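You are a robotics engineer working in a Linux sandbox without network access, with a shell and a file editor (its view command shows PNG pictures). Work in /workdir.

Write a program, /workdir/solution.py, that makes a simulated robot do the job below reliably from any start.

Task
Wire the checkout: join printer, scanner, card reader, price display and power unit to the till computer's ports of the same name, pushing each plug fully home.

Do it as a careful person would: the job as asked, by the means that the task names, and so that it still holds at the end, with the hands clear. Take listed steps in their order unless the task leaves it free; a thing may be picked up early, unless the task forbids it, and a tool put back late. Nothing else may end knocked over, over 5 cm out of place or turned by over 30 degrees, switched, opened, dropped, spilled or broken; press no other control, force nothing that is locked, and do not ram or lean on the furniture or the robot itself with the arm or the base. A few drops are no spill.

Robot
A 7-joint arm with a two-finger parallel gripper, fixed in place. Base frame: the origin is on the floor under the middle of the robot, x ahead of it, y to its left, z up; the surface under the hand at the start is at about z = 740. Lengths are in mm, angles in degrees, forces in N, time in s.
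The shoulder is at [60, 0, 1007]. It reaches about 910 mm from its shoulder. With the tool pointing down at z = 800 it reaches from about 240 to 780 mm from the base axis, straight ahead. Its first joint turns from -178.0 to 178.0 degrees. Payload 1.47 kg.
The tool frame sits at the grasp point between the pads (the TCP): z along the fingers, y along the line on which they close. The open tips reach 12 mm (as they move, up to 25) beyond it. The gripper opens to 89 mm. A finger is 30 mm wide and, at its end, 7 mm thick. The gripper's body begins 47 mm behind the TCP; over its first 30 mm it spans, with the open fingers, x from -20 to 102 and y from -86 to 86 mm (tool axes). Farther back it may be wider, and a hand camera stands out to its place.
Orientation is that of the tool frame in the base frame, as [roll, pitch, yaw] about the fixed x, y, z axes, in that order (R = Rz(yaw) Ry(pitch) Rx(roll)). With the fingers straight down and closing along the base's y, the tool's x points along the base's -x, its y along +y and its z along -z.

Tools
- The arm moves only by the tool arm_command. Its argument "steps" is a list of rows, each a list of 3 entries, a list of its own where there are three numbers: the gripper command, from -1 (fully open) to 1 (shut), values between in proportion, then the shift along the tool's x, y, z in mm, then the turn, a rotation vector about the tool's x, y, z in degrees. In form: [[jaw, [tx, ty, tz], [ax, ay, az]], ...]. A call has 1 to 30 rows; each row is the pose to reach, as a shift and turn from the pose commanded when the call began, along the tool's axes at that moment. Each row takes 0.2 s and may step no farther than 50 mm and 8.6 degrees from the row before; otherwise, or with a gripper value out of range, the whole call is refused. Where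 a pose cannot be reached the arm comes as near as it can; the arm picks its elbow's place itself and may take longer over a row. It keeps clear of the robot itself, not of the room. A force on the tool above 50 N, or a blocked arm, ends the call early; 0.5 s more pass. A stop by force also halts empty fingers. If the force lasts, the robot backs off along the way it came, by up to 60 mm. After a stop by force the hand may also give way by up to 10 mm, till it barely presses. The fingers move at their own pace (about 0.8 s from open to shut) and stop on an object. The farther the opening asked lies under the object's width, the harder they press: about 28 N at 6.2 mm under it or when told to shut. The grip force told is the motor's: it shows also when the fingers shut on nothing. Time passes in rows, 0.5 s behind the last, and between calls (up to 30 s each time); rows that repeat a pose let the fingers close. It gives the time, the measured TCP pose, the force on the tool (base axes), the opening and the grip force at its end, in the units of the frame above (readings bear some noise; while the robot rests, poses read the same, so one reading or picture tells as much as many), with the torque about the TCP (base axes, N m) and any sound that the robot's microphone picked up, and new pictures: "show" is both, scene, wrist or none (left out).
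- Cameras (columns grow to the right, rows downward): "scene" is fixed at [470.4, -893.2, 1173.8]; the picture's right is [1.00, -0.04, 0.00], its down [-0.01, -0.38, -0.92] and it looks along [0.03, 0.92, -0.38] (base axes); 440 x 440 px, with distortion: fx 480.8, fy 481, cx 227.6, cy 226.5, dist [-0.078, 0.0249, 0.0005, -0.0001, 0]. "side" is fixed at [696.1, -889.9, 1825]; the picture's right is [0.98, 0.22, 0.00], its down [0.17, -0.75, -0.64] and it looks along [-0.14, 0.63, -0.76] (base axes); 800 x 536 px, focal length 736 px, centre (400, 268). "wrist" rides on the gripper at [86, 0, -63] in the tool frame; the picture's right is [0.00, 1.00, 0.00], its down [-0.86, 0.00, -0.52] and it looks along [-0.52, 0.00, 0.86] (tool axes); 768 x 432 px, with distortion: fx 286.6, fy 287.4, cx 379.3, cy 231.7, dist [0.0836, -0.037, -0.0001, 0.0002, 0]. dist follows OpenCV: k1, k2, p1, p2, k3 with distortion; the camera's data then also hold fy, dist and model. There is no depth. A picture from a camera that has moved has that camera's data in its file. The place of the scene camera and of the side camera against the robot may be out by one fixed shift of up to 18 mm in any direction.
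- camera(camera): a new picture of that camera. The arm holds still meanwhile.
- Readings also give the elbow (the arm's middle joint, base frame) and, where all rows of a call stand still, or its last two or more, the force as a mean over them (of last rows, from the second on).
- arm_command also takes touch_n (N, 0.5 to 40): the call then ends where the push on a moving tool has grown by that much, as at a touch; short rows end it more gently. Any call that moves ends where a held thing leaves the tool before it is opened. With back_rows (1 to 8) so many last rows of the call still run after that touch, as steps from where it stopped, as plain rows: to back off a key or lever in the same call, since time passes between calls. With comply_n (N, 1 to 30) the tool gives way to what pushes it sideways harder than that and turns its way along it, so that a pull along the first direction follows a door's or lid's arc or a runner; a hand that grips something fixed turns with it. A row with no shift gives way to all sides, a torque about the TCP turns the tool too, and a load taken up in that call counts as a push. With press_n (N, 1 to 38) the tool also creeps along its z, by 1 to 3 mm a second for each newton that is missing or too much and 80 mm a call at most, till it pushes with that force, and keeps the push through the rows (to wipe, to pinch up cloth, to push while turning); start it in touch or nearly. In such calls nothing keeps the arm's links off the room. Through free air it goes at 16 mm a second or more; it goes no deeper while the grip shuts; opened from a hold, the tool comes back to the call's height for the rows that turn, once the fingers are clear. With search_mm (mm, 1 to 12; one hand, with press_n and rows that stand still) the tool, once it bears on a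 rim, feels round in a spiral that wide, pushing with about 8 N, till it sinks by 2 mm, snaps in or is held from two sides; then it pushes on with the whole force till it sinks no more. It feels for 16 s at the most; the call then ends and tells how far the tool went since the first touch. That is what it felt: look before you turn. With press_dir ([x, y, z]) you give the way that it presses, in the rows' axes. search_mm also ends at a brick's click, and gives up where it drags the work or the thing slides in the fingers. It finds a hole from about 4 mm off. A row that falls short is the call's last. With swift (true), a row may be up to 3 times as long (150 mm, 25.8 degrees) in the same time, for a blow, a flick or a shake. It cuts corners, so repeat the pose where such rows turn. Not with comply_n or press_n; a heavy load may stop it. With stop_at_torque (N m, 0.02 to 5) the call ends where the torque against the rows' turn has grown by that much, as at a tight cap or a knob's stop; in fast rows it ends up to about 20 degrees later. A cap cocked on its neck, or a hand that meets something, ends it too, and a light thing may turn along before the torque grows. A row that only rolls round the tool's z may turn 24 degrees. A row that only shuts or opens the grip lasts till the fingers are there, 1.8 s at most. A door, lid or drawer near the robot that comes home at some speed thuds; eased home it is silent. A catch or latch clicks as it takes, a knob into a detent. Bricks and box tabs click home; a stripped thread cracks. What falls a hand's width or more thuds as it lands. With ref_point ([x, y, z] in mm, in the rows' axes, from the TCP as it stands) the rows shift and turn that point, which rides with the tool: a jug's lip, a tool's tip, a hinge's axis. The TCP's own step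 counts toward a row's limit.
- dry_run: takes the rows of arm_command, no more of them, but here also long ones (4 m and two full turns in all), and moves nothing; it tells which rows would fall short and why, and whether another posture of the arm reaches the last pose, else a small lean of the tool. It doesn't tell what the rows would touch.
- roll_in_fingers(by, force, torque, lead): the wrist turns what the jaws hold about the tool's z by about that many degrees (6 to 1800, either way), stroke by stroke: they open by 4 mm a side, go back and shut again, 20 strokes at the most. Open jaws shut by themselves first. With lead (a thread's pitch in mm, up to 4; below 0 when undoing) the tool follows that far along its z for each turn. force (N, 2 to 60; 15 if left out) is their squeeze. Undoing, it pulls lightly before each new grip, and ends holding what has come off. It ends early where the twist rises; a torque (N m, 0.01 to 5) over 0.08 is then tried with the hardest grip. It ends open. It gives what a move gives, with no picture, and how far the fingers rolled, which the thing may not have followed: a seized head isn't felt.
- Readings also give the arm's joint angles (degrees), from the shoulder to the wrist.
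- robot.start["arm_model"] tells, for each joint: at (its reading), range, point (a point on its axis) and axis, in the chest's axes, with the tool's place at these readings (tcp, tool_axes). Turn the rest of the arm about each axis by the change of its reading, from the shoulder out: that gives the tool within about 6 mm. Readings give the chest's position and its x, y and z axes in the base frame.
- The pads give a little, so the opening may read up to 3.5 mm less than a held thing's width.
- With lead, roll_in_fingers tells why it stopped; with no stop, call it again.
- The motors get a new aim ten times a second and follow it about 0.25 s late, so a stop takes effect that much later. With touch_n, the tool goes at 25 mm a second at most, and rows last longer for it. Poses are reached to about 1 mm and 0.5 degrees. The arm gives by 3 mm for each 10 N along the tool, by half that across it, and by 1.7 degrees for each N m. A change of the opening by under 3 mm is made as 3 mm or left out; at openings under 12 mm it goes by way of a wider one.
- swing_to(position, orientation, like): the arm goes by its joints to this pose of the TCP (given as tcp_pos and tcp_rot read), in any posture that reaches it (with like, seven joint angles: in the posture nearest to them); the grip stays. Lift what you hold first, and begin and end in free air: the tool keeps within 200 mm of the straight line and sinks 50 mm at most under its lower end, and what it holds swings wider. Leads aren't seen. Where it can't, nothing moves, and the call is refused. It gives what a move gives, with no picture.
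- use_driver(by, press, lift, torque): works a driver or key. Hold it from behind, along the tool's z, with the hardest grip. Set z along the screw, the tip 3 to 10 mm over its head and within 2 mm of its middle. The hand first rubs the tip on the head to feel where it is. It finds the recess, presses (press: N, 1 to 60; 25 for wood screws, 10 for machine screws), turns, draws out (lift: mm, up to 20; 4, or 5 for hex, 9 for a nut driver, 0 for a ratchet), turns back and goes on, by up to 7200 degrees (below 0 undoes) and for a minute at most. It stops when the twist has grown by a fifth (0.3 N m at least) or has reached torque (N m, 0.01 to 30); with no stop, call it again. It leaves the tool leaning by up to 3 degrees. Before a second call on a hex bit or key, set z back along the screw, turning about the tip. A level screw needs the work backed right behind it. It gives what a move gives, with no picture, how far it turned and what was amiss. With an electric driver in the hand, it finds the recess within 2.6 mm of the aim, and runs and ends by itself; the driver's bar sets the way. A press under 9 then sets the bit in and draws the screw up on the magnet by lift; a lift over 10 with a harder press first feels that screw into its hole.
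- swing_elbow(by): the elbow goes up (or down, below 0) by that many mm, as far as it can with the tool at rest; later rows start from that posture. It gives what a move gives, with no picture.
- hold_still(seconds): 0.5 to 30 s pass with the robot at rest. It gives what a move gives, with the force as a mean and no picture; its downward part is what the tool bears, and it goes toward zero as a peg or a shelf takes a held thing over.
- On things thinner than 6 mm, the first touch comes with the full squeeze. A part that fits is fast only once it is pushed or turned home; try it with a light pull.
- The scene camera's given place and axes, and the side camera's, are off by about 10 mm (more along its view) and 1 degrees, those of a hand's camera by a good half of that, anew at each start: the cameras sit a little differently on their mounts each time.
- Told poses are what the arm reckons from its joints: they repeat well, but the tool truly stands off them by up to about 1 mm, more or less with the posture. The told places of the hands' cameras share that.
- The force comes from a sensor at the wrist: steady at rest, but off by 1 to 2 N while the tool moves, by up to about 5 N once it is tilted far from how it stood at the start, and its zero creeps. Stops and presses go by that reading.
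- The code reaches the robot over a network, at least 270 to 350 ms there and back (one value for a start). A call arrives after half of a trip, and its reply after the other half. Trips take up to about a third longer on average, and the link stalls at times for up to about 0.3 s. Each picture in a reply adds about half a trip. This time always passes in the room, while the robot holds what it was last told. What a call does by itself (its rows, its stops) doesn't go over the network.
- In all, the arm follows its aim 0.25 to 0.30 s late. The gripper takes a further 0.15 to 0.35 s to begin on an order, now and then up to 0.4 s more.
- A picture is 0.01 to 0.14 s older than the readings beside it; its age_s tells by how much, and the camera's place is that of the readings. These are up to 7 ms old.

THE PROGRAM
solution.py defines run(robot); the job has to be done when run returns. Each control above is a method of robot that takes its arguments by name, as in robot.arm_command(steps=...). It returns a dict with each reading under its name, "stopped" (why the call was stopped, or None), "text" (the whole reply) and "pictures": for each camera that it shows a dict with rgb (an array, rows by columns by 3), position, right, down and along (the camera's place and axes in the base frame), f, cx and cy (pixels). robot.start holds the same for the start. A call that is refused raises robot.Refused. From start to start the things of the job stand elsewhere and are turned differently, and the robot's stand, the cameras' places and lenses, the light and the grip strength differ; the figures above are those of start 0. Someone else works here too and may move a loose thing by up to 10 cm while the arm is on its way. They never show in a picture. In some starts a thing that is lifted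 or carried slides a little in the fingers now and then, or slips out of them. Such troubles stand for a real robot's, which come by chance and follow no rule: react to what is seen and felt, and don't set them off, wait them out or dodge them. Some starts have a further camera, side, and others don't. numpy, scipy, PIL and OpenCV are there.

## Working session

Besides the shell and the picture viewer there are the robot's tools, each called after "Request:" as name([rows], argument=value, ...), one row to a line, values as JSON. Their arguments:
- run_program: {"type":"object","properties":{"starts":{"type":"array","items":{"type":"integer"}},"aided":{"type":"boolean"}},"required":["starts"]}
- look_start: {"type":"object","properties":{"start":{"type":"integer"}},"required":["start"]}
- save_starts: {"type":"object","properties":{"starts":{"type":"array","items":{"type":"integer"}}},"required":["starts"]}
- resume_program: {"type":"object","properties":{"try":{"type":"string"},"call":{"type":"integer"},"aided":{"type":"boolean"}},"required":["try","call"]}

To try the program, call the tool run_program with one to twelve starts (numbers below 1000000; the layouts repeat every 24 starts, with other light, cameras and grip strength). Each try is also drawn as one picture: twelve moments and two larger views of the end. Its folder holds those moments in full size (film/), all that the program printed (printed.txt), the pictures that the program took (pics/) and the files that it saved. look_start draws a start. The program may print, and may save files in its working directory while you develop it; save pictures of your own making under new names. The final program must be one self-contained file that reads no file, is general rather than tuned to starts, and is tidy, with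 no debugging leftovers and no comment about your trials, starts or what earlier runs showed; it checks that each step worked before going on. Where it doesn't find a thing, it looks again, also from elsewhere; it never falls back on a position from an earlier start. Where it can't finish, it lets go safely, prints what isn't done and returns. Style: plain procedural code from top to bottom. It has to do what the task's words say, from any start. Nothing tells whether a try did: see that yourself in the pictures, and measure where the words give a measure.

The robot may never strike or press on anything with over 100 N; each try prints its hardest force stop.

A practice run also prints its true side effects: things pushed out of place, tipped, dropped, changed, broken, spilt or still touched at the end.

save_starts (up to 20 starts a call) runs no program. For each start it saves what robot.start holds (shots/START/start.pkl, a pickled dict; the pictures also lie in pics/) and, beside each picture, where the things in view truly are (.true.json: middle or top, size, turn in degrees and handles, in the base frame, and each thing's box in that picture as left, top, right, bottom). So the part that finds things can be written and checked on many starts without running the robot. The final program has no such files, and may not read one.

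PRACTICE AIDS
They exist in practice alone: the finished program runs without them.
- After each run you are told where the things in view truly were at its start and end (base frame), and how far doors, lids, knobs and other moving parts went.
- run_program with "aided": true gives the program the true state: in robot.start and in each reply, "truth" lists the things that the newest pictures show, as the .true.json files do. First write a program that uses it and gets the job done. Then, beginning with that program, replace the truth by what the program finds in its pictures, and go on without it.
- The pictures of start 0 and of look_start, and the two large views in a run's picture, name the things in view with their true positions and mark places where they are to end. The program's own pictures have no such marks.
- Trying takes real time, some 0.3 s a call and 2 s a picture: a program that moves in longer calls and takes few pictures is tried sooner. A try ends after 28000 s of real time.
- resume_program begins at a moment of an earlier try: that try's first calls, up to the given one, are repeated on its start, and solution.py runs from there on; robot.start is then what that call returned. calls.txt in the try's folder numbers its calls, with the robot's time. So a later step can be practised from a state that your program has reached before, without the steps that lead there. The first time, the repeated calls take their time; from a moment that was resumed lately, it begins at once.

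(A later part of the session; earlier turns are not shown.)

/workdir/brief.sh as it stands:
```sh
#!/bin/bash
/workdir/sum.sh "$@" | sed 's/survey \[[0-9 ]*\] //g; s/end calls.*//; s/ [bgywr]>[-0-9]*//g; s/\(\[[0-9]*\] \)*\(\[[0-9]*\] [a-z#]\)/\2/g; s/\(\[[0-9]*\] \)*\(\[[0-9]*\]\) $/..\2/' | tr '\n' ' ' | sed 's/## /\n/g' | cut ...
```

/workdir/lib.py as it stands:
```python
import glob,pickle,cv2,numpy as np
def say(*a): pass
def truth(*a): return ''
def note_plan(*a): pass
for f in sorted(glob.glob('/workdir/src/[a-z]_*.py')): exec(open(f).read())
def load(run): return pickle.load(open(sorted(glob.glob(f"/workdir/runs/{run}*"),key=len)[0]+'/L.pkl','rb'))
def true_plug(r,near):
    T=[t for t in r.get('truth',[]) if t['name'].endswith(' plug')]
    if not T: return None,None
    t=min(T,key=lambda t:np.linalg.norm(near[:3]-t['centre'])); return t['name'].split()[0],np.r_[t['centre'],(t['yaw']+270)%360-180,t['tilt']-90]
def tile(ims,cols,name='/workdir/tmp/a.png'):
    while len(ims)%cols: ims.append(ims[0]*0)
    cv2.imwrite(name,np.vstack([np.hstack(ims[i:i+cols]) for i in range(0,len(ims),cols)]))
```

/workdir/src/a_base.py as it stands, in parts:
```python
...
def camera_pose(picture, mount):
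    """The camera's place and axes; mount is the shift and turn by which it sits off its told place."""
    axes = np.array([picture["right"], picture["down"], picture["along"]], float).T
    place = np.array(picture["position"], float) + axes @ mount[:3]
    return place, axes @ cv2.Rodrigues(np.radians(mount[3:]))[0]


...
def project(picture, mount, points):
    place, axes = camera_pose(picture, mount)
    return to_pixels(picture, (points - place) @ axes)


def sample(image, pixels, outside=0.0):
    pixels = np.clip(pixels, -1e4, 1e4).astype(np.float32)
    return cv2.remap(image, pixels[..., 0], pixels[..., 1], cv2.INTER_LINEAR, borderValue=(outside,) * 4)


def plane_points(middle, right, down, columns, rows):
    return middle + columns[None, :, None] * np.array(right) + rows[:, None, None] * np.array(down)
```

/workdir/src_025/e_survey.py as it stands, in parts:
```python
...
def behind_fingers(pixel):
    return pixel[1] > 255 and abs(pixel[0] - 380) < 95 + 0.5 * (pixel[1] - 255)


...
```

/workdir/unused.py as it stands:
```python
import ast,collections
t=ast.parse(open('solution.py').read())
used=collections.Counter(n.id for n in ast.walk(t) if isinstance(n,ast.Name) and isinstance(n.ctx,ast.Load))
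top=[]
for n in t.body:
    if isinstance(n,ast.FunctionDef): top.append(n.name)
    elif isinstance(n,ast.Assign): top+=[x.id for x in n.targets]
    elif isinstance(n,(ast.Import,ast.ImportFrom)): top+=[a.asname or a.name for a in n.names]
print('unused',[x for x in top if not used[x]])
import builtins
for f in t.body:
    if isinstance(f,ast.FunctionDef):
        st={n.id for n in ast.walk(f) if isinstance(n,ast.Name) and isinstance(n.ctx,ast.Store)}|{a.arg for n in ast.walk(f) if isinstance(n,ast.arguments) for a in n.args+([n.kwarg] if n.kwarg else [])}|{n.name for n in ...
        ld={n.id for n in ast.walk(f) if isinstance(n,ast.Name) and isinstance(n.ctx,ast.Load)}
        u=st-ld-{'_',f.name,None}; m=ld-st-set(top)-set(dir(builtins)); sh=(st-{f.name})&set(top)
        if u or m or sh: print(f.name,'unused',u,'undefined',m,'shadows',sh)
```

Request:
run_program(starts=[177,178,184,185,179,180,181,182,183,186,187,188])

```text
start 177: the program ran to its end; ended at 913 s after 353 calls; force stops 0; side effects: none; picture: runs/029_start177/film.png
truly, at the start (base frame, mm): blue lead middle [478.0, 312.0, 743.0]; blue plug middle [607.0, 311.0, 746.0], turned -112.0 degrees; blue plug middle [570.0, 222.0, 747.0], turned -113.0 degrees; green lead middle [553.0, -70.0, 743.0]; green plug middle [674.0, -35.0, 746.0], turned -98.0 degrees; green plug middle [661.0, -130.0, 746.0], turned -98.0 degrees; yellow lead middle [530.0, 194.0, 743.0]; yellow plug middle [649.0, 246.0, 746.0], turned -88.0 degrees; yellow plug middle [652.0, 150.0, 746.0], turned -88.0 degrees; white lead middle [449.0, -109.0, 743.0]; white plug middle [577.0, -114.0, 746.0], turned -114.0 degrees; white plug middle [538.0, -201.0, 746.0], turned -114.0 degrees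; red lead middle [542.0, 54.0, 743.0]; red plug middle [660.0, 105.0, 746.0], turned -89.0 degrees; red plug middle [662.0, 9.0, 746.0], turned -89.0 degrees
truly, at the end (base frame, mm): blue lead middle [591.0, 275.0, 751.0]; blue plug middle [696.0, 385.0, 770.0], turned -88.0 degrees; blue plug middle [696.0, 158.0, 770.0], turned -91.0 degrees; green lead middle [587.0, 163.0, 752.0]; green plug middle [696.0, 255.0, 771.0], turned -89.0 degrees; green plug middle [696.0, 111.0, 771.0], turned -90.0 degrees; yellow lead middle [586.0, -35.0, 751.0]; yellow plug middle [698.0, 65.0, 771.0], turned -90.0 degrees; yellow plug middle [698.0, -124.0, 770.0], turned -90.0 degrees; white lead middle [594.0, -104.0, 753.0]; white plug middle [696.0, 19.0, 771.0], turned -90.0 degrees; white plug middle [696.0, -225.0, 771.0], turned -91.0 degrees; red lead middle [607.0, -174.0, 754.0]; red plug middle [696.0, -27.0, 771.0], turned -90.0 degrees; red plug middle [697.0, -322.0, 770.0], turned -90.0 degrees
All ten plugs are home.

start 178: the program ran to its end; ended at 752 s after 301 calls; force stops 0; side effects: none; picture: runs/029_start178/film.png
truly, at the start (base frame, mm): blue lead middle [463.0, 223.0, 743.0]; blue plug middle [564.0, 302.0, 746.0], turned -74.0 degrees; blue plug middle [590.0, 209.0, 746.0], turned -74.0 degrees; green lead middle [441.0, -62.0, 743.0]; green plug middle [569.0, -51.0, 746.0], turned -107.0 degrees; green plug middle [541.0, -143.0, 746.0], turned -107.0 degrees; yellow lead middle [503.0, 51.0, 743.0]; yellow plug middle [597.0, 141.0, 746.0], turned -68.0 degrees; yellow plug middle [633.0, 51.0, 746.0], turned -68.0 degrees; white lead middle [545.0, -322.0, 743.0]; white plug middle [665.0,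 -279.0, 746.0], turned -93.0 degrees; white plug middle [661.0, -375.0, 746.0], turned -93.0 degrees; red lead middle [548.0, -72.0, 743.0]; red plug middle [658.0, -25.0, 746.0], turned -82.0 degrees; red plug middle [671.0, -120.0, 746.0], turned -82.0 degrees
truly, at the end (base frame, mm): blue lead middle [590.0, 173.0, 753.0]; blue plug middle [696.0, 285.0, 770.0], turned -89.0 degrees; blue plug middle [696.0, 58.0, 770.0], turned -90.0 degrees; green lead middle [581.0, 89.0, 754.0]; green plug middle [695.0, 155.0, 771.0], turned -89.0 degrees; green plug middle [695.0, 12.0, 771.0], turned -90.0 degrees; yellow lead middle [586.0, -124.0, 751.0]; yellow plug middle [698.0, -35.0, 770.0], turned -90.0 degrees; yellow plug middle [698.0, -225.0, 770.0], turned -90.0 degrees; white lead middle [593.0, -203.0, 754.0]; white plug middle [696.0, -81.0, 771.0], turned -90.0 degrees; white plug middle [696.0, -325.0, 771.0], turned -91.0 degrees; red lead middle [607.0, -274.0, 754.0]; red plug middle [697.0, -127.0, 771.0], turned -90.0 degrees; red plug middle [697.0, -422.0, 770.0], turned -90.0 degrees
All ten plugs are home.

start 184: the program ran to its end; ended at 981 s after 377 calls; force stops 0; side effects: none; picture: runs/029_start184/film.png
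truly, at the start (base frame, mm): blue lead middle [491.0, 133.0, 744.0]; blue plug middle [595.0, 208.0, 746.0], turned -77.0 degrees; blue plug middle [617.0, 115.0, 746.0], turned -76.0 degrees; green lead middle [480.0, -167.0, 744.0]; green plug middle [562.0, -69.0, 747.0], turned -62.0 degrees; green plug middle [607.0, -153.0, 746.0], turned -62.0 degrees; yellow lead middle [558.0, 93.0, 743.0]; yellow plug middle [669.0, 161.0, 746.0], turned -81.0 degrees; yellow plug middle [684.0, 67.0, 746.0], turned -81.0 degrees; white lead middle [484.0, -342.0, 743.0]; white plug middle [612.0, -347.0, 746.0], turned -114.0 degrees; white plug middle [573.0, -435.0, 746.0], turned -114.0 degrees; red lead middle [558.0, -82.0, 743.0]; red plug middle [669.0, -17.0, 746.0], turned -82.0 degrees; red plug middle [683.0, -112.0, 746.0], turned -82.0 degrees
truly, at the end (base frame, mm): blue lead middle [591.0, 164.0, 751.0]; blue plug middle [696.0, 285.0, 770.0], turned -89.0 degrees; blue plug middle [696.0, 58.0, 770.0], turned -90.0 degrees; green lead middle [581.0, 79.0, 754.0]; green plug middle [695.0, 155.0, 770.0], turned -89.0 degrees; green plug middle [695.0, 11.0, 771.0], turned -90.0 degrees; yellow lead middle [585.0, -130.0, 752.0]; yellow plug middle [698.0, -35.0, 770.0], turned -89.0 degrees; yellow plug middle [698.0, -225.0, 770.0], turned -90.0 degrees; white lead middle [594.0, -201.0, 754.0]; white plug middle [696.0, -81.0, 771.0], turned -89.0 degrees; white plug middle [696.0, -325.0, 771.0], turned -90.0 degrees; red lead middle [607.0, -276.0, 753.0]; red plug middle [696.0, -127.0, 770.0], turned -90.0 degrees; red plug middle [697.0, -422.0, 770.0], turned -90.0 degrees
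All ten plugs are home.

start 185: the program ran to its end; ended at 958 s after 361 calls; force stops 0; side effects: none; picture: runs/029_start185/film.png
truly, at the start (base frame, mm): blue lead middle [460.0, 163.0, 743.0]; blue plug middle [571.0, 227.0, 746.0], turned -82.0 degrees; blue plug middle [584.0, 132.0, 746.0], turned -82.0 degrees; green lead middle [479.0, -212.0, 744.0]; green plug middle [583.0, -140.0, 746.0], turned -79.0 degrees; green plug middle [607.0, -234.0, 746.0], turned -78.0 degrees; yellow lead middle [563.0, 144.0, 744.0]; yellow plug middle [682.0, 199.0, 746.0], turned -88.0 degrees; yellow plug middle [685.0, 103.0, 746.0], turned -88.0 degrees; white lead middle [538.0, -374.0, 743.0]; white plug middle [666.0, -364.0, 746.0], turned -108.0 degrees; white plug middle [637.0, -456.0, 746.0], turned -108.0 degrees; red lead middle [532.0, -135.0, 743.0]; red plug middle [611.0, -33.0, 746.0], turned -60.0 degrees; red plug middle [659.0, -117.0, 746.0], turned -58.0 degrees
truly, at the end (base frame, mm): blue lead middle [590.0, 174.0, 753.0]; blue plug middle [696.0, 285.0, 770.0], turned -89.0 degrees; blue plug middle [696.0, 58.0, 771.0], turned -90.0 degrees; green lead middle [582.0, 87.0, 752.0]; green plug middle [696.0, 155.0, 770.0], turned -89.0 degrees; green plug middle [696.0, 12.0, 771.0], turned -90.0 degrees; yellow lead middle [586.0, -135.0, 751.0]; yellow plug middle [698.0, -35.0, 770.0], turned -90.0 degrees; yellow plug middle [698.0, -225.0, 770.0], turned -90.0 degrees; white lead middle [594.0, -203.0, 753.0]; white plug middle [696.0, -81.0, 771.0], turned -90.0 degrees; white plug middle [696.0, -325.0, 771.0], turned -90.0 degrees; red lead middle [606.0, -275.0, 753.0]; red plug middle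 [696.0, -127.0, 770.0], turned -90.0 degrees; red plug middle [696.0, -422.0, 770.0], turned -91.0 degrees
All ten plugs are home.

start 179: the program ran to its end; ended at 817 s after 318 calls; force stops 0; side effects: none; picture: runs/029_start179/film.png
truly, at the start (base frame, mm): blue lead middle [493.0, 371.0, 743.0]; blue plug middle [619.0, 395.0, 746.0], turned -101.0 degrees; blue plug middle [601.0, 301.0, 746.0], turned -101.0 degrees; green lead middle [553.0, -96.0, 743.0]; green plug middle [678.0, -69.0, 746.0], turned -100.0 degrees; green plug middle [662.0, -163.0, 746.0], turned -100.0 degrees; yellow lead middle [497.0, 147.0, 743.0]; yellow plug middle [585.0, 244.0, 746.0], turned -64.0 degrees; yellow plug middle [627.0, 157.0, 746.0], turned -64.0 degrees; white lead middle [530.0, -275.0, 743.0]; white plug middle [656.0, -252.0, 746.0], turned -102.0 degrees; white plug middle [637.0, -346.0, 746.0], turned -102.0 degrees; red lead middle [554.0, 44.0, 743.0]; red plug middle [680.0, 71.0, 746.0], turned -100.0 degrees; red plug middle [663.0, -24.0, 746.0], turned -100.0 degrees
truly, at the end (base frame, mm): blue lead middle [590.0, 273.0, 753.0]; blue plug middle [696.0, 385.0, 770.0], turned -89.0 degrees; blue plug middle [696.0, 157.0, 771.0], turned -90.0 degrees; green lead middle [583.0, 174.0, 753.0]; green plug middle [696.0, 255.0, 771.0], turned -90.0 degrees; green plug middle [695.0, 111.0, 771.0], turned -90.0 degrees; yellow lead middle [586.0, -36.0, 751.0]; yellow plug middle [698.0, 65.0, 770.0], turned -90.0 degrees; yellow plug middle [698.0, -125.0, 770.0], turned -90.0 degrees; white lead middle [593.0, -102.0, 753.0]; white plug middle [696.0, 19.0, 771.0], turned -90.0 degrees; white plug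 middle [695.0, -225.0, 771.0], turned -91.0 degrees; red lead middle [607.0, -177.0, 755.0]; red plug middle [696.0, -27.0, 770.0], turned -90.0 degrees; red plug middle [696.0, -322.0, 771.0], turned -90.0 degrees
All ten plugs are home.

start 180: the program ran to its end; ended at 921 s after 348 calls; force stops 0; side effects: none; picture: runs/029_start180/film.png
truly, at the start (base frame, mm): blue lead middle [557.0, 373.0, 743.0]; blue plug middle [683.0, 395.0, 746.0], turned -102.0 degrees; blue plug middle [663.0, 301.0, 746.0], turned -102.0 degrees; green lead middle [480.0, -194.0, 743.0]; green plug middle [550.0, -87.0, 746.0], turned -55.0 degrees; green plug middle [604.0, -166.0, 747.0], turned -55.0 degrees; yellow lead middle [464.0, 21.0, 743.0]; yellow plug middle [568.0, 99.0, 746.0], turned -75.0 degrees; yellow plug middle [593.0, 6.0, 746.0], turned -75.0 degrees; white lead middle [546.0, -235.0, 744.0]; white plug middle [672.0, -255.0, 746.0], turned -121.0 degrees; white plug middle [624.0, -338.0, 746.0], turned -121.0 degrees; red lead middle [568.0, 44.0, 747.0]; red plug middle [685.0, 84.0, 746.0], turned -93.0 degrees; red plug middle [681.0, -12.0, 746.0], turned -93.0 degrees
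truly, at the end (base frame, mm): blue lead middle [590.0, 221.0, 753.0]; blue plug middle [696.0, 335.0, 771.0], turned -89.0 degrees; blue plug middle [695.0, 108.0, 770.0], turned -91.0 degrees; green lead middle [582.0, 127.0, 752.0]; green plug middle [695.0, 205.0, 771.0], turned -89.0 degrees; green plug middle [696.0, 61.0, 771.0], turned -90.0 degrees; yellow lead middle [586.0, -85.0, 751.0]; yellow plug middle [698.0, 15.0, 770.0], turned -90.0 degrees; yellow plug middle [698.0, -175.0, 770.0], turned -90.0 degrees; white lead middle [594.0, -149.0, 752.0]; white plug middle [696.0, -31.0, 771.0], turned -89.0 degrees; white plug middle [696.0, -275.0, 771.0], turned -91.0 degrees; red lead middle [607.0, -225.0, 754.0]; red plug middle [696.0, -77.0, 770.0], turned -90.0 degrees; red plug middle [697.0, -371.0, 770.0], turned -91.0 degrees
All ten plugs are home.

start 181: the program ran to its end; ended at 902 s after 361 calls; force stops 0; side effects: none; picture: runs/029_start181/film.png
truly, at the start (base frame, mm): blue lead middle [485.0, 248.0, 743.0]; blue plug middle [582.0, 332.0, 746.0], turned -71.0 degrees; blue plug middle [613.0, 241.0, 746.0], turned -71.0 degrees; green lead middle [440.0, -48.0, 745.0]; green plug middle [574.0, -40.0, 746.0], turned -106.0 degrees; green plug middle [532.0, -131.0, 746.0], turned -107.0 degrees; yellow lead middle [504.0, 62.0, 743.0]; yellow plug middle [595.0, 163.0, 746.0], turned -63.0 degrees; yellow plug middle [628.0, 72.0, 746.0], turned -60.0 degrees; white lead middle [487.0, -317.0, 743.0]; white plug middle [610.0, -280.0, 746.0], turned -96.0 degrees; white plug middle [601.0, -376.0, 746.0], turned -96.0 degrees; red lead middle [538.0, -36.0, 743.0]; red plug middle [664.0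, -7.0, 746.0], turned -94.0 degrees; red plug middle [648.0, -100.0, 746.0], turned -101.0 degrees
truly, at the end (base frame, mm): blue lead middle [590.0, 169.0, 753.0]; blue plug middle [696.0, 285.0, 771.0], turned -89.0 degrees; blue plug middle [696.0, 58.0, 770.0], turned -91.0 degrees; green lead middle [582.0, 89.0, 753.0]; green plug middle [696.0, 155.0, 771.0], turned -90.0 degrees; green plug middle [696.0, 11.0, 771.0], turned -90.0 degrees; yellow lead middle [586.0, -135.0, 752.0]; yellow plug middle [698.0, -35.0, 770.0], turned -90.0 degrees; yellow plug middle [698.0, -225.0, 770.0], turned -91.0 degrees; white lead middle [593.0, -199.0, 754.0]; white plug middle [696.0, -81.0, 771.0], turned -89.0 degrees; white plug middle [696.0, -325.0, 771.0], turned -91.0 degrees; red lead middle [607.0, -275.0, 754.0]; red plug middle [697.0, -127.0, 771.0], turned -90.0 degrees; red plug middle [697.0, -422.0, 771.0], turned -90.0 degrees
All ten plugs are home.

start 182: the program ran to its end; ended at 803 s after 323 calls; force stops 0; side effects: none; picture: runs/029_start182/film.png
truly, at the start (base frame, mm): blue lead middle [554.0, 302.0, 743.0]; blue plug middle [682.0, 294.0, 746.0], turned -116.0 degrees; blue plug middle [640.0, 207.0, 746.0], turned -116.0 degrees; green lead middle [449.0, -158.0, 743.0]; green plug middle [525.0, -55.0, 747.0], turned -58.0 degrees; green plug middle [576.0, -137.0, 746.0], turned -58.0 degrees; yellow lead middle [496.0, 124.0, 743.0]; yellow plug middle [621.0, 159.0, 746.0], turned -96.0 degrees; yellow plug middle [611.0, 64.0, 746.0], turned -96.0 degrees; white lead middle [505.0, -319.0, 743.0]; white plug middle [633.0, -304.0, 746.0], turned -105.0 degrees; white plug middle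 [607.0, -397.0, 746.0], turned -105.0 degrees; red lead middle [535.0, -41.0, 743.0]; red plug middle [654.0, 22.0, 746.0], turned -97.0 degrees; red plug middle [641.0, -73.0, 746.0], turned -97.0 degrees
truly, at the end (base frame, mm): blue lead middle [590.0, 175.0, 753.0]; blue plug middle [696.0, 285.0, 771.0], turned -89.0 degrees; blue plug middle [696.0, 58.0, 771.0], turned -91.0 degrees; green lead middle [582.0, 88.0, 753.0]; green plug middle [696.0, 155.0, 771.0], turned -89.0 degrees; green plug middle [695.0, 11.0, 771.0], turned -90.0 degrees; yellow lead middle [586.0, -135.0, 751.0]; yellow plug middle [698.0, -35.0, 771.0], turned -90.0 degrees; yellow plug middle [698.0, -225.0, 770.0], turned -90.0 degrees; white lead middle [593.0, -201.0, 754.0]; white plug middle [696.0, -81.0, 771.0], turned -89.0 degrees; white plug middle [696.0, -325.0, 771.0], turned -91.0 degrees; red lead middle [609.0, -280.0, 754.0]; red plug middle [696.0, -127.0, 771.0], turned -90.0 degrees; red plug middle [696.0, -422.0, 771.0], turned -90.0 degrees
All ten plugs are home.

start 183: the program ran to its end; ended at 928 s after 357 calls; force stops 0; side effects: none; picture: runs/029_start183/film.png
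truly, at the start (base frame, mm): blue lead middle [502.0, 297.0, 743.0]; blue plug middle [618.0, 352.0, 746.0], turned -86.0 degrees; blue plug middle [624.0, 256.0, 746.0], turned -86.0 degrees; green lead middle [452.0, -61.0, 744.0]; green plug middle [571.0, -13.0, 746.0], turned -90.0 degrees; green plug middle [571.0, -109.0, 746.0], turned -90.0 degrees; yellow lead middle [498.0, 120.0, 743.0]; yellow plug middle [603.0, 196.0, 746.0], turned -76.0 degrees; yellow plug middle [627.0, 102.0, 746.0], turned -76.0 degrees; white lead middle [511.0, -239.0, 743.0]; white plug middle [606.0, -153.0, 746.0], turned -70.0 degrees; white plug middle [639.0, -243.0, 746.0], turned -70.0 degrees; red lead middle [549.0, -92.0, 743.0]; red plug middle [643.0, -5.0, 746.0], turned -69.0 degrees; red plug middle [678.0, -94.0, 746.0], turned -69.0 degrees
truly, at the end (base frame, mm): blue lead middle [590.0, 223.0, 753.0]; blue plug middle [696.0, 335.0, 771.0], turned -89.0 degrees; blue plug middle [696.0, 107.0, 771.0], turned -91.0 degrees; green lead middle [582.0, 134.0, 752.0]; green plug middle [695.0, 205.0, 771.0], turned -89.0 degrees; green plug middle [696.0, 61.0, 771.0], turned -90.0 degrees; yellow lead middle [587.0, -84.0, 751.0]; yellow plug middle [698.0, 15.0, 770.0], turned -90.0 degrees; yellow plug middle [698.0, -175.0, 770.0], turned -90.0 degrees; white lead middle [593.0, -153.0, 754.0]; white plug middle [696.0, -31.0, 771.0], turned -90.0 degrees; white plug middle [696.0, -275.0, 770.0], turned -91.0 degrees; red lead middle [607.0, -225.0, 753.0]; red plug middle [696.0, -77.0, 770.0], turned -90.0 degrees; red plug middle [696.0, -372.0, 770.0], turned -90.0 degrees
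All ten plugs are home.

start 186: the program ran to its end; ended at 988 s after 380 calls; force stops 0; side effects: none; picture: runs/029_start186/film.png
truly, at the start (base frame, mm): blue lead middle [443.0, 283.0, 743.0]; blue plug middle [567.0, 314.0, 746.0], turned -98.0 degrees; blue plug middle [554.0, 219.0, 746.0], turned -98.0 degrees; green lead middle [499.0, -241.0, 744.0]; green plug middle [594.0, -155.0, 746.0], turned -70.0 degrees; green plug middle [627.0, -245.0, 746.0], turned -70.0 degrees; yellow lead middle [449.0, -50.0, 743.0]; yellow plug middle [545.0, 38.0, 746.0], turned -70.0 degrees; yellow plug middle [579.0, -52.0, 746.0], turned -70.0 degrees; white lead middle [436.0, -307.0, 744.0]; white plug middle [532.0, -223.0, 746.0], turned -71.0 degrees; white plug middle [564.0, -313.0, 746.0], turned -71.0 degrees; red lead middle [545.0, -151.0, 743.0]; red plug middle [653.0, -82.0, 746.0], turned -79.0 degrees; red plug middle [671.0, -176.0, 746.0], turned -79.0 degrees
truly, at the end (base frame, mm): blue lead middle [590.0, 173.0, 753.0]; blue plug middle [696.0, 285.0, 770.0], turned -89.0 degrees; blue plug middle [696.0, 58.0, 771.0], turned -91.0 degrees; green lead middle [582.0, 80.0, 753.0]; green plug middle [696.0, 155.0, 771.0], turned -90.0 degrees; green plug middle [695.0, 12.0, 771.0], turned -90.0 degrees; yellow lead middle [586.0, -135.0, 751.0]; yellow plug middle [698.0, -35.0, 770.0], turned -90.0 degrees; yellow plug middle [698.0, -225.0, 770.0], turned -90.0 degrees; white lead middle [594.0, -198.0, 753.0]; white plug middle [696.0, -81.0, 770.0], turned -89.0 degrees; white plug middle [696.0, -325.0, 771.0], turned -91.0 degrees; red lead middle [607.0, -272.0, 754.0]; red plug middle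 [697.0, -127.0, 770.0], turned -90.0 degrees; red plug middle [696.0, -421.0, 771.0], turned -91.0 degrees
All ten plugs are home.

start 187: the program ran to its end; ended at 983 s after 366 calls; force stops 0; side effects: none; picture: runs/029_start187/film.png
truly, at the start (base frame, mm): blue lead middle [530.0, 379.0, 743.0]; blue plug middle [654.0, 412.0, 746.0], turned -97.0 degrees; blue plug middle [642.0, 316.0, 746.0], turned -97.0 degrees; green lead middle [517.0, -64.0, 744.0]; green plug middle [632.0, -9.0, 746.0], turned -87.0 degrees; green plug middle [637.0, -105.0, 746.0], turned -87.0 degrees; yellow lead middle [557.0, 104.0, 743.0]; yellow plug middle [632.0, 211.0, 746.0], turned -57.0 degrees; yellow plug middle [684.0, 130.0, 746.0], turned -57.0 degrees; white lead middle [543.0, -244.0, 743.0]; white plug middle [647.0, -169.0, 746.0], turned -76.0 degrees; white plug middle [670.0, -262.0, 746.0], turned -76.0 degrees; red lead middle [545.0, -21.0, 743.0]; red plug middle [657.0, 41.0, 746.0], turned -83.0 degrees; red plug middle [670.0, -54.0, 746.0], turned -84.0 degrees
truly, at the end (base frame, mm): blue lead middle [590.0, 224.0, 752.0]; blue plug middle [696.0, 335.0, 770.0], turned -89.0 degrees; blue plug middle [696.0, 108.0, 770.0], turned -91.0 degrees; green lead middle [582.0, 136.0, 753.0]; green plug middle [695.0, 205.0, 771.0], turned -89.0 degrees; green plug middle [696.0, 61.0, 771.0], turned -90.0 degrees; yellow lead middle [586.0, -84.0, 751.0]; yellow plug middle [698.0, 15.0, 771.0], turned -90.0 degrees; yellow plug middle [698.0, -175.0, 770.0], turned -90.0 degrees; white lead middle [593.0, -153.0, 753.0]; white plug middle [696.0, -31.0, 771.0], turned -89.0 degrees; white plug middle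 [696.0, -275.0, 770.0], turned -91.0 degrees; red lead middle [607.0, -224.0, 753.0]; red plug middle [697.0, -77.0, 770.0], turned -90.0 degrees; red plug middle [697.0, -372.0, 770.0], turned -90.0 degrees
All ten plugs are home.

start 188: the program ran to its end; ended at 794 s after 326 calls; force stops 0; side effects: none; picture: runs/029_start188/film.png
truly, at the start (base frame, mm): blue lead middle [499.0, 142.0, 743.0]; blue plug middle [608.0, 210.0, 746.0], turned -80.0 degrees; blue plug middle [625.0, 116.0, 746.0], turned -80.0 degrees; green lead middle [561.0, -162.0, 743.0]; green plug middle [687.0, -137.0, 746.0], turned -101.0 degrees; green plug middle [668.0, -231.0, 746.0], turned -101.0 degrees; yellow lead middle [434.0, 23.0, 744.0]; yellow plug middle [555.0, 76.0, 746.0], turned -91.0 degrees; yellow plug middle [555.0, -16.0, 747.0], turned -87.0 degrees; white lead middle [443.0, -378.0, 743.0]; white plug middle [559.0, -324.0, 746.0], turned -87.0 degrees; white plug middle [564.0, -420.0, 746.0], turned -87.0 degrees; red lead middle [514.0, 14.0, 743.0]; red plug middle [644.0, 22.0, 746.0], turned -109.0 degrees; red plug middle [610.0, -69.0, 746.0], turned -105.0 degrees
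truly, at the end (base frame, mm): blue lead middle [590.0, 170.0, 753.0]; blue plug middle [696.0, 285.0, 771.0], turned -89.0 degrees; blue plug middle [696.0, 58.0, 770.0], turned -90.0 degrees; green lead middle [582.0, 78.0, 752.0]; green plug middle [696.0, 155.0, 771.0], turned -89.0 degrees; green plug middle [695.0, 11.0, 771.0], turned -90.0 degrees; yellow lead middle [585.0, -124.0, 751.0]; yellow plug middle [697.0, -35.0, 770.0], turned -90.0 degrees; yellow plug middle [698.0, -225.0, 770.0], turned -90.0 degrees; white lead middle [594.0, -200.0, 754.0]; white plug middle [696.0, -81.0, 771.0], turned -89.0 degrees; white plug middle [696.0, -325.0, 771.0], turned -90.0 degrees; red lead middle [607.0, -275.0, 754.0]; red plug middle [697.0, -127.0, 770.0], turned -90.0 degrees; red plug middle [696.0, -422.0, 771.0], turned -90.0 degrees
All ten plugs are home.
```

```bash
cd /workdir; cp -r src src_029; ./brief.sh 029_; grep -h "hover" runs/029_*/printed.txt | head -12; cat sum.sh
```

```text
029_start177 0.18 P19 [2] park-bb [3] park-yb [6] park-rg [9] park-wy [14] regrip-r ..[16]  
029_start178 0.25 P19 [2] park-yb [5] park-rg ..[13]  
029_start179 0.14 P19 [2] park-yb #31 [383.7, 179.6, 915.1] F [0.1, 0.1, -0.2] w 0.00 stopped in row 22: the held thing left the tool [3] park-yb #44 [256.4, 187.6, 872.1] F [0.0, -0.1, 0.1] w 3.10 REACH the arm would meet the robot's body; short by 6.0 mm and 0.0 degrees) #45 [256.6, 187.8, 872.3] F [0.0, 0.0, 0.2] w 3.10 REACH the arm would meet the robot's body; short by 9.0 mm and 0.0 degrees) [8] park-ry ..[14] 
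029_start180 0.16 P19 [2] unwind-g [3] park-rb [6] park-yg [7] park-wg [14] regrip-r ..[16]  
029_start181 0.20 P18 [2] unwind-y [3] park-gb [4] park-rb swing refused [5] park-yb [14] regrip-r ..[16]  
029_start182 0.13 P19 [2] park-yb [5] park-gg [6] park-rg ..[14]  
029_start183 0.35 P19 [2] park-yb [5] park-gg [6] park-rg [7] #138 [686.7, 203.1, 795.7] F [-0.2, -0.1, -0.1] w 18.90 the tool went since the first touch: [4.2, -4.3, 3.4] stopped in row 3: it sank and bears ag [9] park-wy [10] #207 [683.6, -173.4, 795.5] F [-0.8, 0.6, -1.6] w 18.90 the tool went since the first touch: [7.7, 2.0, 0.5] stopped in row 3: it sank and bears aga ..[15]  
029_start184 0.22 P18 [2] park-bb [3] park-yb [5] regrip-b [8] park-rg [9] park-rg [12] tug-y [15] regrip-w ..[18]  
029_start185 0.17 P19 [2] park-yb [5] park-gg [6] park-rg [12] regrip-w [13] #276 [689.0, -323.1, 797.7] F [-1.5, -0.2, -0.1] w 18.80 the tool went since the first touch: [6.6, 6.0, 2.8] stopped in row 3: it sank and bears ag [14] regrip-r ..[16]  
029_start186 0.13 P18 [4] park-wg [5] park-yg [6] park-gg [7] park-rg [13] regrip-w [16] regrip-r ..[17]  
029_start187 0.15 P19 [2] park-yb [5] park-gg [6] park-rg #112 [480.0, 377.4, 915.5] F [-0.2, -0.2, 0.0] w 0.00 stopped in row 10: the held thing left the tool [9] park-wy [14] park-rr [15] regrip-r ..[17]  
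029_start188 0.16 P19 [2] park-yb [5] park-rg [11] regrip-w ..[14]  
#!/bin/bash
# short account of runs
for d in $(for r in "$@"; do ls -d /workdir/runs/$r*; done); do echo "## $(basename $d)"; grep -h -v -e '^  push' -e '^  fits' -e '^  in ' -e '^  hover' -e '^  hold' -e '^  gap' -e 'heard: snap$' -e 'changed by as much' -e '^  cord True' $d/log.txt | sed 's/^== step \([0-9]*\) call \([0-9]*\).*/[\1]/; s/^plan \([a-z]\)[a-z]* \[\([0-9-]*\)[.0-9]* \([0-9-]*\)[.0-9]* [0-9.]* \([0-9-]*\)[.0-9]*\] \([0-9-]*\)[.0-9]* True (\([0-9]*\), \([0-9]\), \(-*1\))/\1(\2,\3,\4)>\5/; s/^park \([a-z]\)[a-z]* \([a-z]\).*/park-\1\2/; s/^tug \([a-z]\)[a-z]* .*/tug-\1/; s/^ports \([0-9]*\).*/P\1/; s/out of reach, approached as far as the arm can: row [0-9]* (row [0-9]*:/REACH/; s/(1 is at the shoulder)//' | sed 's/^plan \([a-z]\)[a-z]* .* False (.*/regrip-\1/; s/^unwind \([a-z]\).*/unwind-\1/; s/^\([a-z]\)([0-9,-]*)>/\1>/' | cut -c1-150 | tr '\n' ' ' | tr -s ' ' | cut -c1-2500; echo; grep -h -A12 Traceback $d/printed.txt | tail -3 | cut -c1-200; done
```

```bash
cd /workdir; ./final.sh; python3 unused.py; awk 'length>120' solution.py; wc -l solution.py; grep -n "open(\|import " solution.py; ls runs/029_start177/pics | head -30; cat src/b_ports.py
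```

```text
unused ['run']
1484 solution.py
10:from itertools import combinations
12:import cv2
13:import numpy as np
14:from scipy.ndimage import gaussian_filter1d
15:from scipy.optimize import least_squares
16:from scipy.sparse.csgraph import dijkstra, minimum_spanning_tree
17:from scipy.spatial import cKDTree
18:from scipy.spatial.distance import cdist
19:from scipy.spatial.transform import Rotation
000_scene.json
000_scene.png
000_side.json
000_side.png
000_wrist.json
000_wrist.png
002_wrist.json
002_wrist.png
004_wrist.json
004_wrist.png
005_wrist.json
005_wrist.png
006_wrist.json
006_wrist.png
008_wrist.json
008_wrist.png
009_wrist.json
009_wrist.png
011_wrist.json
011_wrist.png
012_wrist.json
012_wrist.png
017_wrist.json
017_wrist.png
018_wrist.json
018_wrist.png
019_wrist.json
019_wrist.png
021_wrist.json
021_wrist.png


# ---- Ports in a picture


def colour_name(rgb):
    hue, saturation, _ = cv2.cvtColor(np.float32([[rgb]]), cv2.COLOR_RGB2HSV)[0, 0]
    if 180 < hue < 280 and saturation > 0.25:
        return "blue"
    if saturation < 0.5 and not (70 < hue < 180 and saturation > 0.3):
        return "white"
    return "red" if hue < 24 or hue > 280 else "yellow" if hue < 65 else "green"


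def ports_in_plane(picture, mount, x):
    """Coloured patches with a dark hole on the upright plane at x, as (score, place, colour)."""
    ys, zs = np.arange(-650.0, 650.0), np.arange(-16.0, 17.0)
    points = plane_points(np.array([x, 0, PORT_Z]), [0, 1, 0], [0, 0, -1], ys, zs)
    strip = sample(picture["rgb"].astype(np.float32), project(picture, mount, points), np.nan)

    def mean(y0, y1, z0, z1):
        line = strip[16 + z0:17 + z1].mean(0)
        return np.mean([np.roll(line, -shift, 0) for shift in range(y0, y1 + 1)], 0)

    inner = [mean(-13, -10, -8, 8), mean(10, 13, -8, 8), mean(-11, 11, -10, -7), mean(-11, 11, 7, 10)]
    outer = [mean(-22, -19, -8, 8), mean(19, 22, -8, 8), mean(-11, 11, -16, -14), mean(-11, 11, 14, 16)]
    patch, hole = np.mean(inner, 0), mean(-1, 1, -1, 1)
    steps = [np.linalg.norm(a - b, axis=1) for a, b in zip(inner, outer)]
    uneven = np.mean([np.linalg.norm(a - patch, axis=1) for a in inner], 0)
    score = np.min(steps + [patch.max(1) - hole.max(1)], 0) - uneven
    score = np.nan_to_num(score / (np.linalg.norm(patch, axis=1) + 20))
    peaks = np.flatnonzero((score > 0.05) & (score == cv2.dilate(score[None], np.ones((1, 41)))[0]))
    return [(score[i], np.array([x, ys[i], PORT_Z]), colour_name(patch[i])) for i in peaks]


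def find_port_row(picture, mount):
    """The ports in and close to the plane in which the picture shows most of them, as (place, colour)."""
    planes = [ports_in_plane(picture, mount, x) for x in np.arange(620.0, 820.0, 2.0)]
    best = int(np.argmax([sum(port[0] for port in plane) for plane in planes]))
    ports = []
    for _, place, colour in sorted(sum(planes[max(0, best - 7):best + 8], []), key=lambda port: -port[0]):
        if all(abs(place[1] - other[1]) > 30 for other, _ in ports):
            ports.append((place, colour))
    return ports


def port_pixel(picture, mount, colour, place, reach):
    """Pixel of the middle of the port that lies within reach of place, or None."""
    step = 0.25
    ys, zs = np.arange(-26, 26.1, step), np.arange(-22, 22.1, step)
    place = np.array(place, float)
    image = picture["rgb"].astype(np.float32)
    for span in (reach, 1.5):
        crop = sample(image, project(picture, mount, plane_points(place, [0, 1, 0], [0, 0, 1], ys, zs)), np.nan)
        shifts = np.arange(-span, span + 0.01, 0.05)
        for axis, (along, across, lines) in enumerate(((ys, zs, crop), (zs, ys, crop.transpose(1, 0, 2)))):
            edges = []
            for half in (PATCH, HOLE[colour]):
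                line = lines[np.abs(across) <= 0.75 * half[1 - axis]].mean(0)
                slope = np.linalg.norm(np.gradient(cv2.GaussianBlur(line, (1, 0), 0, sigmaY=2), axis=0), axis=1)
                edges += [np.interp(shifts + side * half[axis], along, slope) for side in (-1, 1)]
            edges = np.array(edges)
            if np.isnan(edges).any():
                return None
            best = np.argmax(np.sqrt(edges).sum(0))
            if span < reach and (edges[:, best].min() < 0.35 or abs(shifts[best]) > 1.2):
                return None
            place[1 + axis] += shifts[best]
    return project(picture, mount, place)
```

View /workdir/runs/029_start177/film.png

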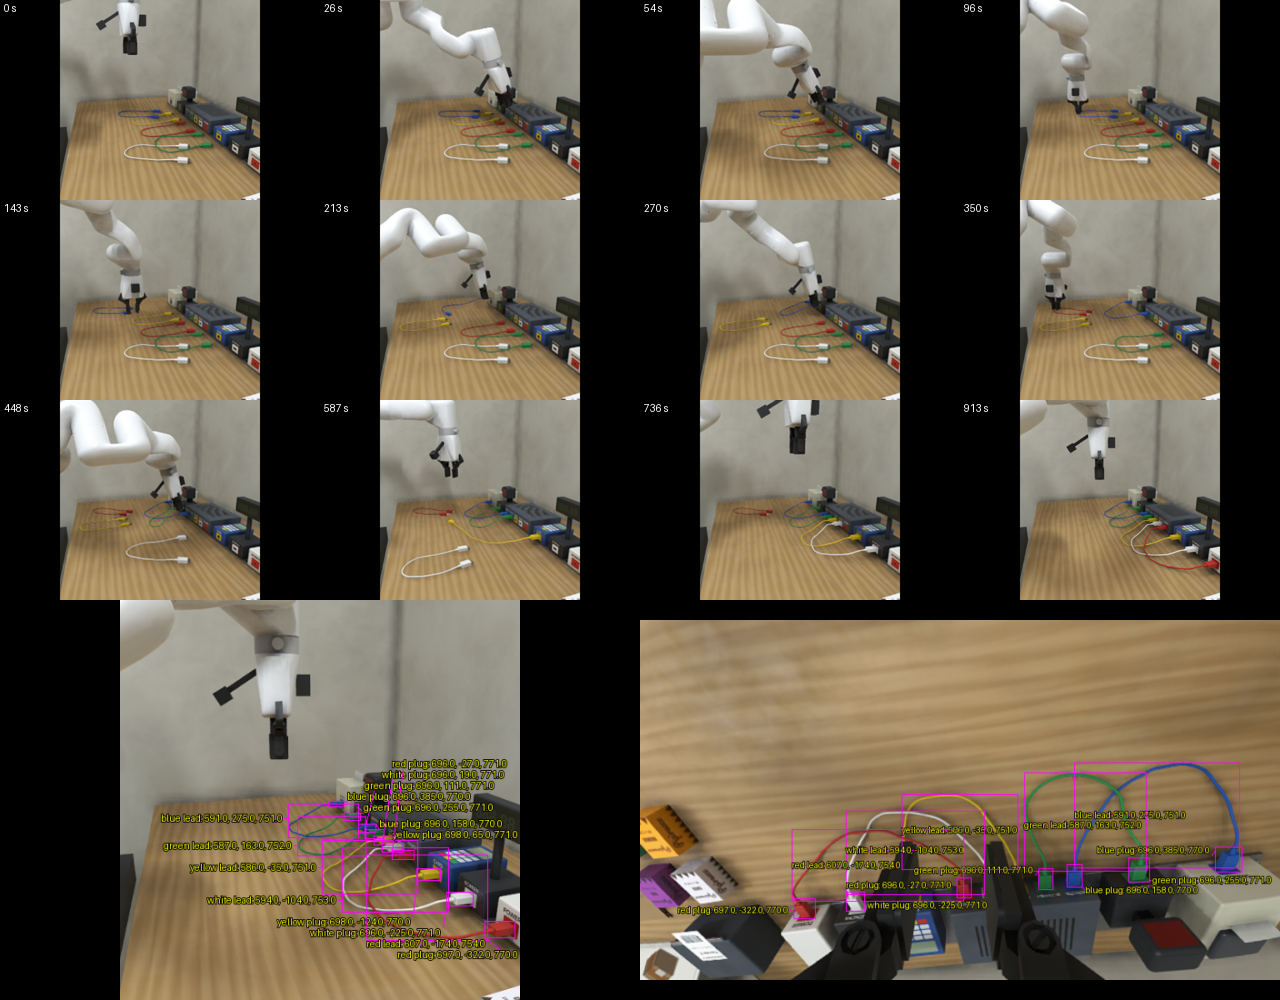

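```bash
cd /workdir; cat runs/029_start177/pics/006_wrist.json | head -c 600; cat > t_names.py <<'E'
from lib import *
import json,sys
rows=[]
for d in sorted(glob.glob('runs/029_*')):
    work=pickle.load(open(d+'/L.pkl','rb'))[2][0][1]
    pics=[]
    for f in sorted(glob.glob(d+'/pics/*_wrist.json'))[1:20]:
        p=json.load(open(f)); p['rgb']=cv2.imread(f[:-4]+'png'); pics.append(p)
    row=[]
    for port in work['ports']:
        pl=port['place']+[0,0,8]
        best=None
        for p in pics:
            px=project(p,work['mount'],pl+[0,0,15]); e=camera_pose(p,work['mount'])[0]-pl
            if 30<px[0]<738 and 30<px[1]<400 and not behind_fingers(px):
                s=-e[0]/np.linalg.norm(e)**2
                if best is None or s>best[0]: best=s,p
        pts=plane_points(pl,[0,-1,0],[0,0,-1],np.arange(-26,26,0.4),np.arange(-22,16,0.4))
        row.append(sample(best[1]['rgb'],project(best[1],work['mount'],pts)))
    rows.append(np.hstack(row[::-1]))
cv2.imwrite('tmp/a.png',np.vstack(rows))
E
python3 t_names.py
```

```text
{"position": [532.6, -82.3, 996.7], "right": [0.1707, 0.9854, -0.0028], "down": [0.8413, -0.1442, 0.521], "along": [0.513, -0.0913, -0.8536], "f": 286.6, "cx": 379.3, "cy": 231.7, "fy": 287.4, "dist": [0.0836, -0.037, -0.0001, 0.0002, 0], "model": "radial", "age_s": 0.023}
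```

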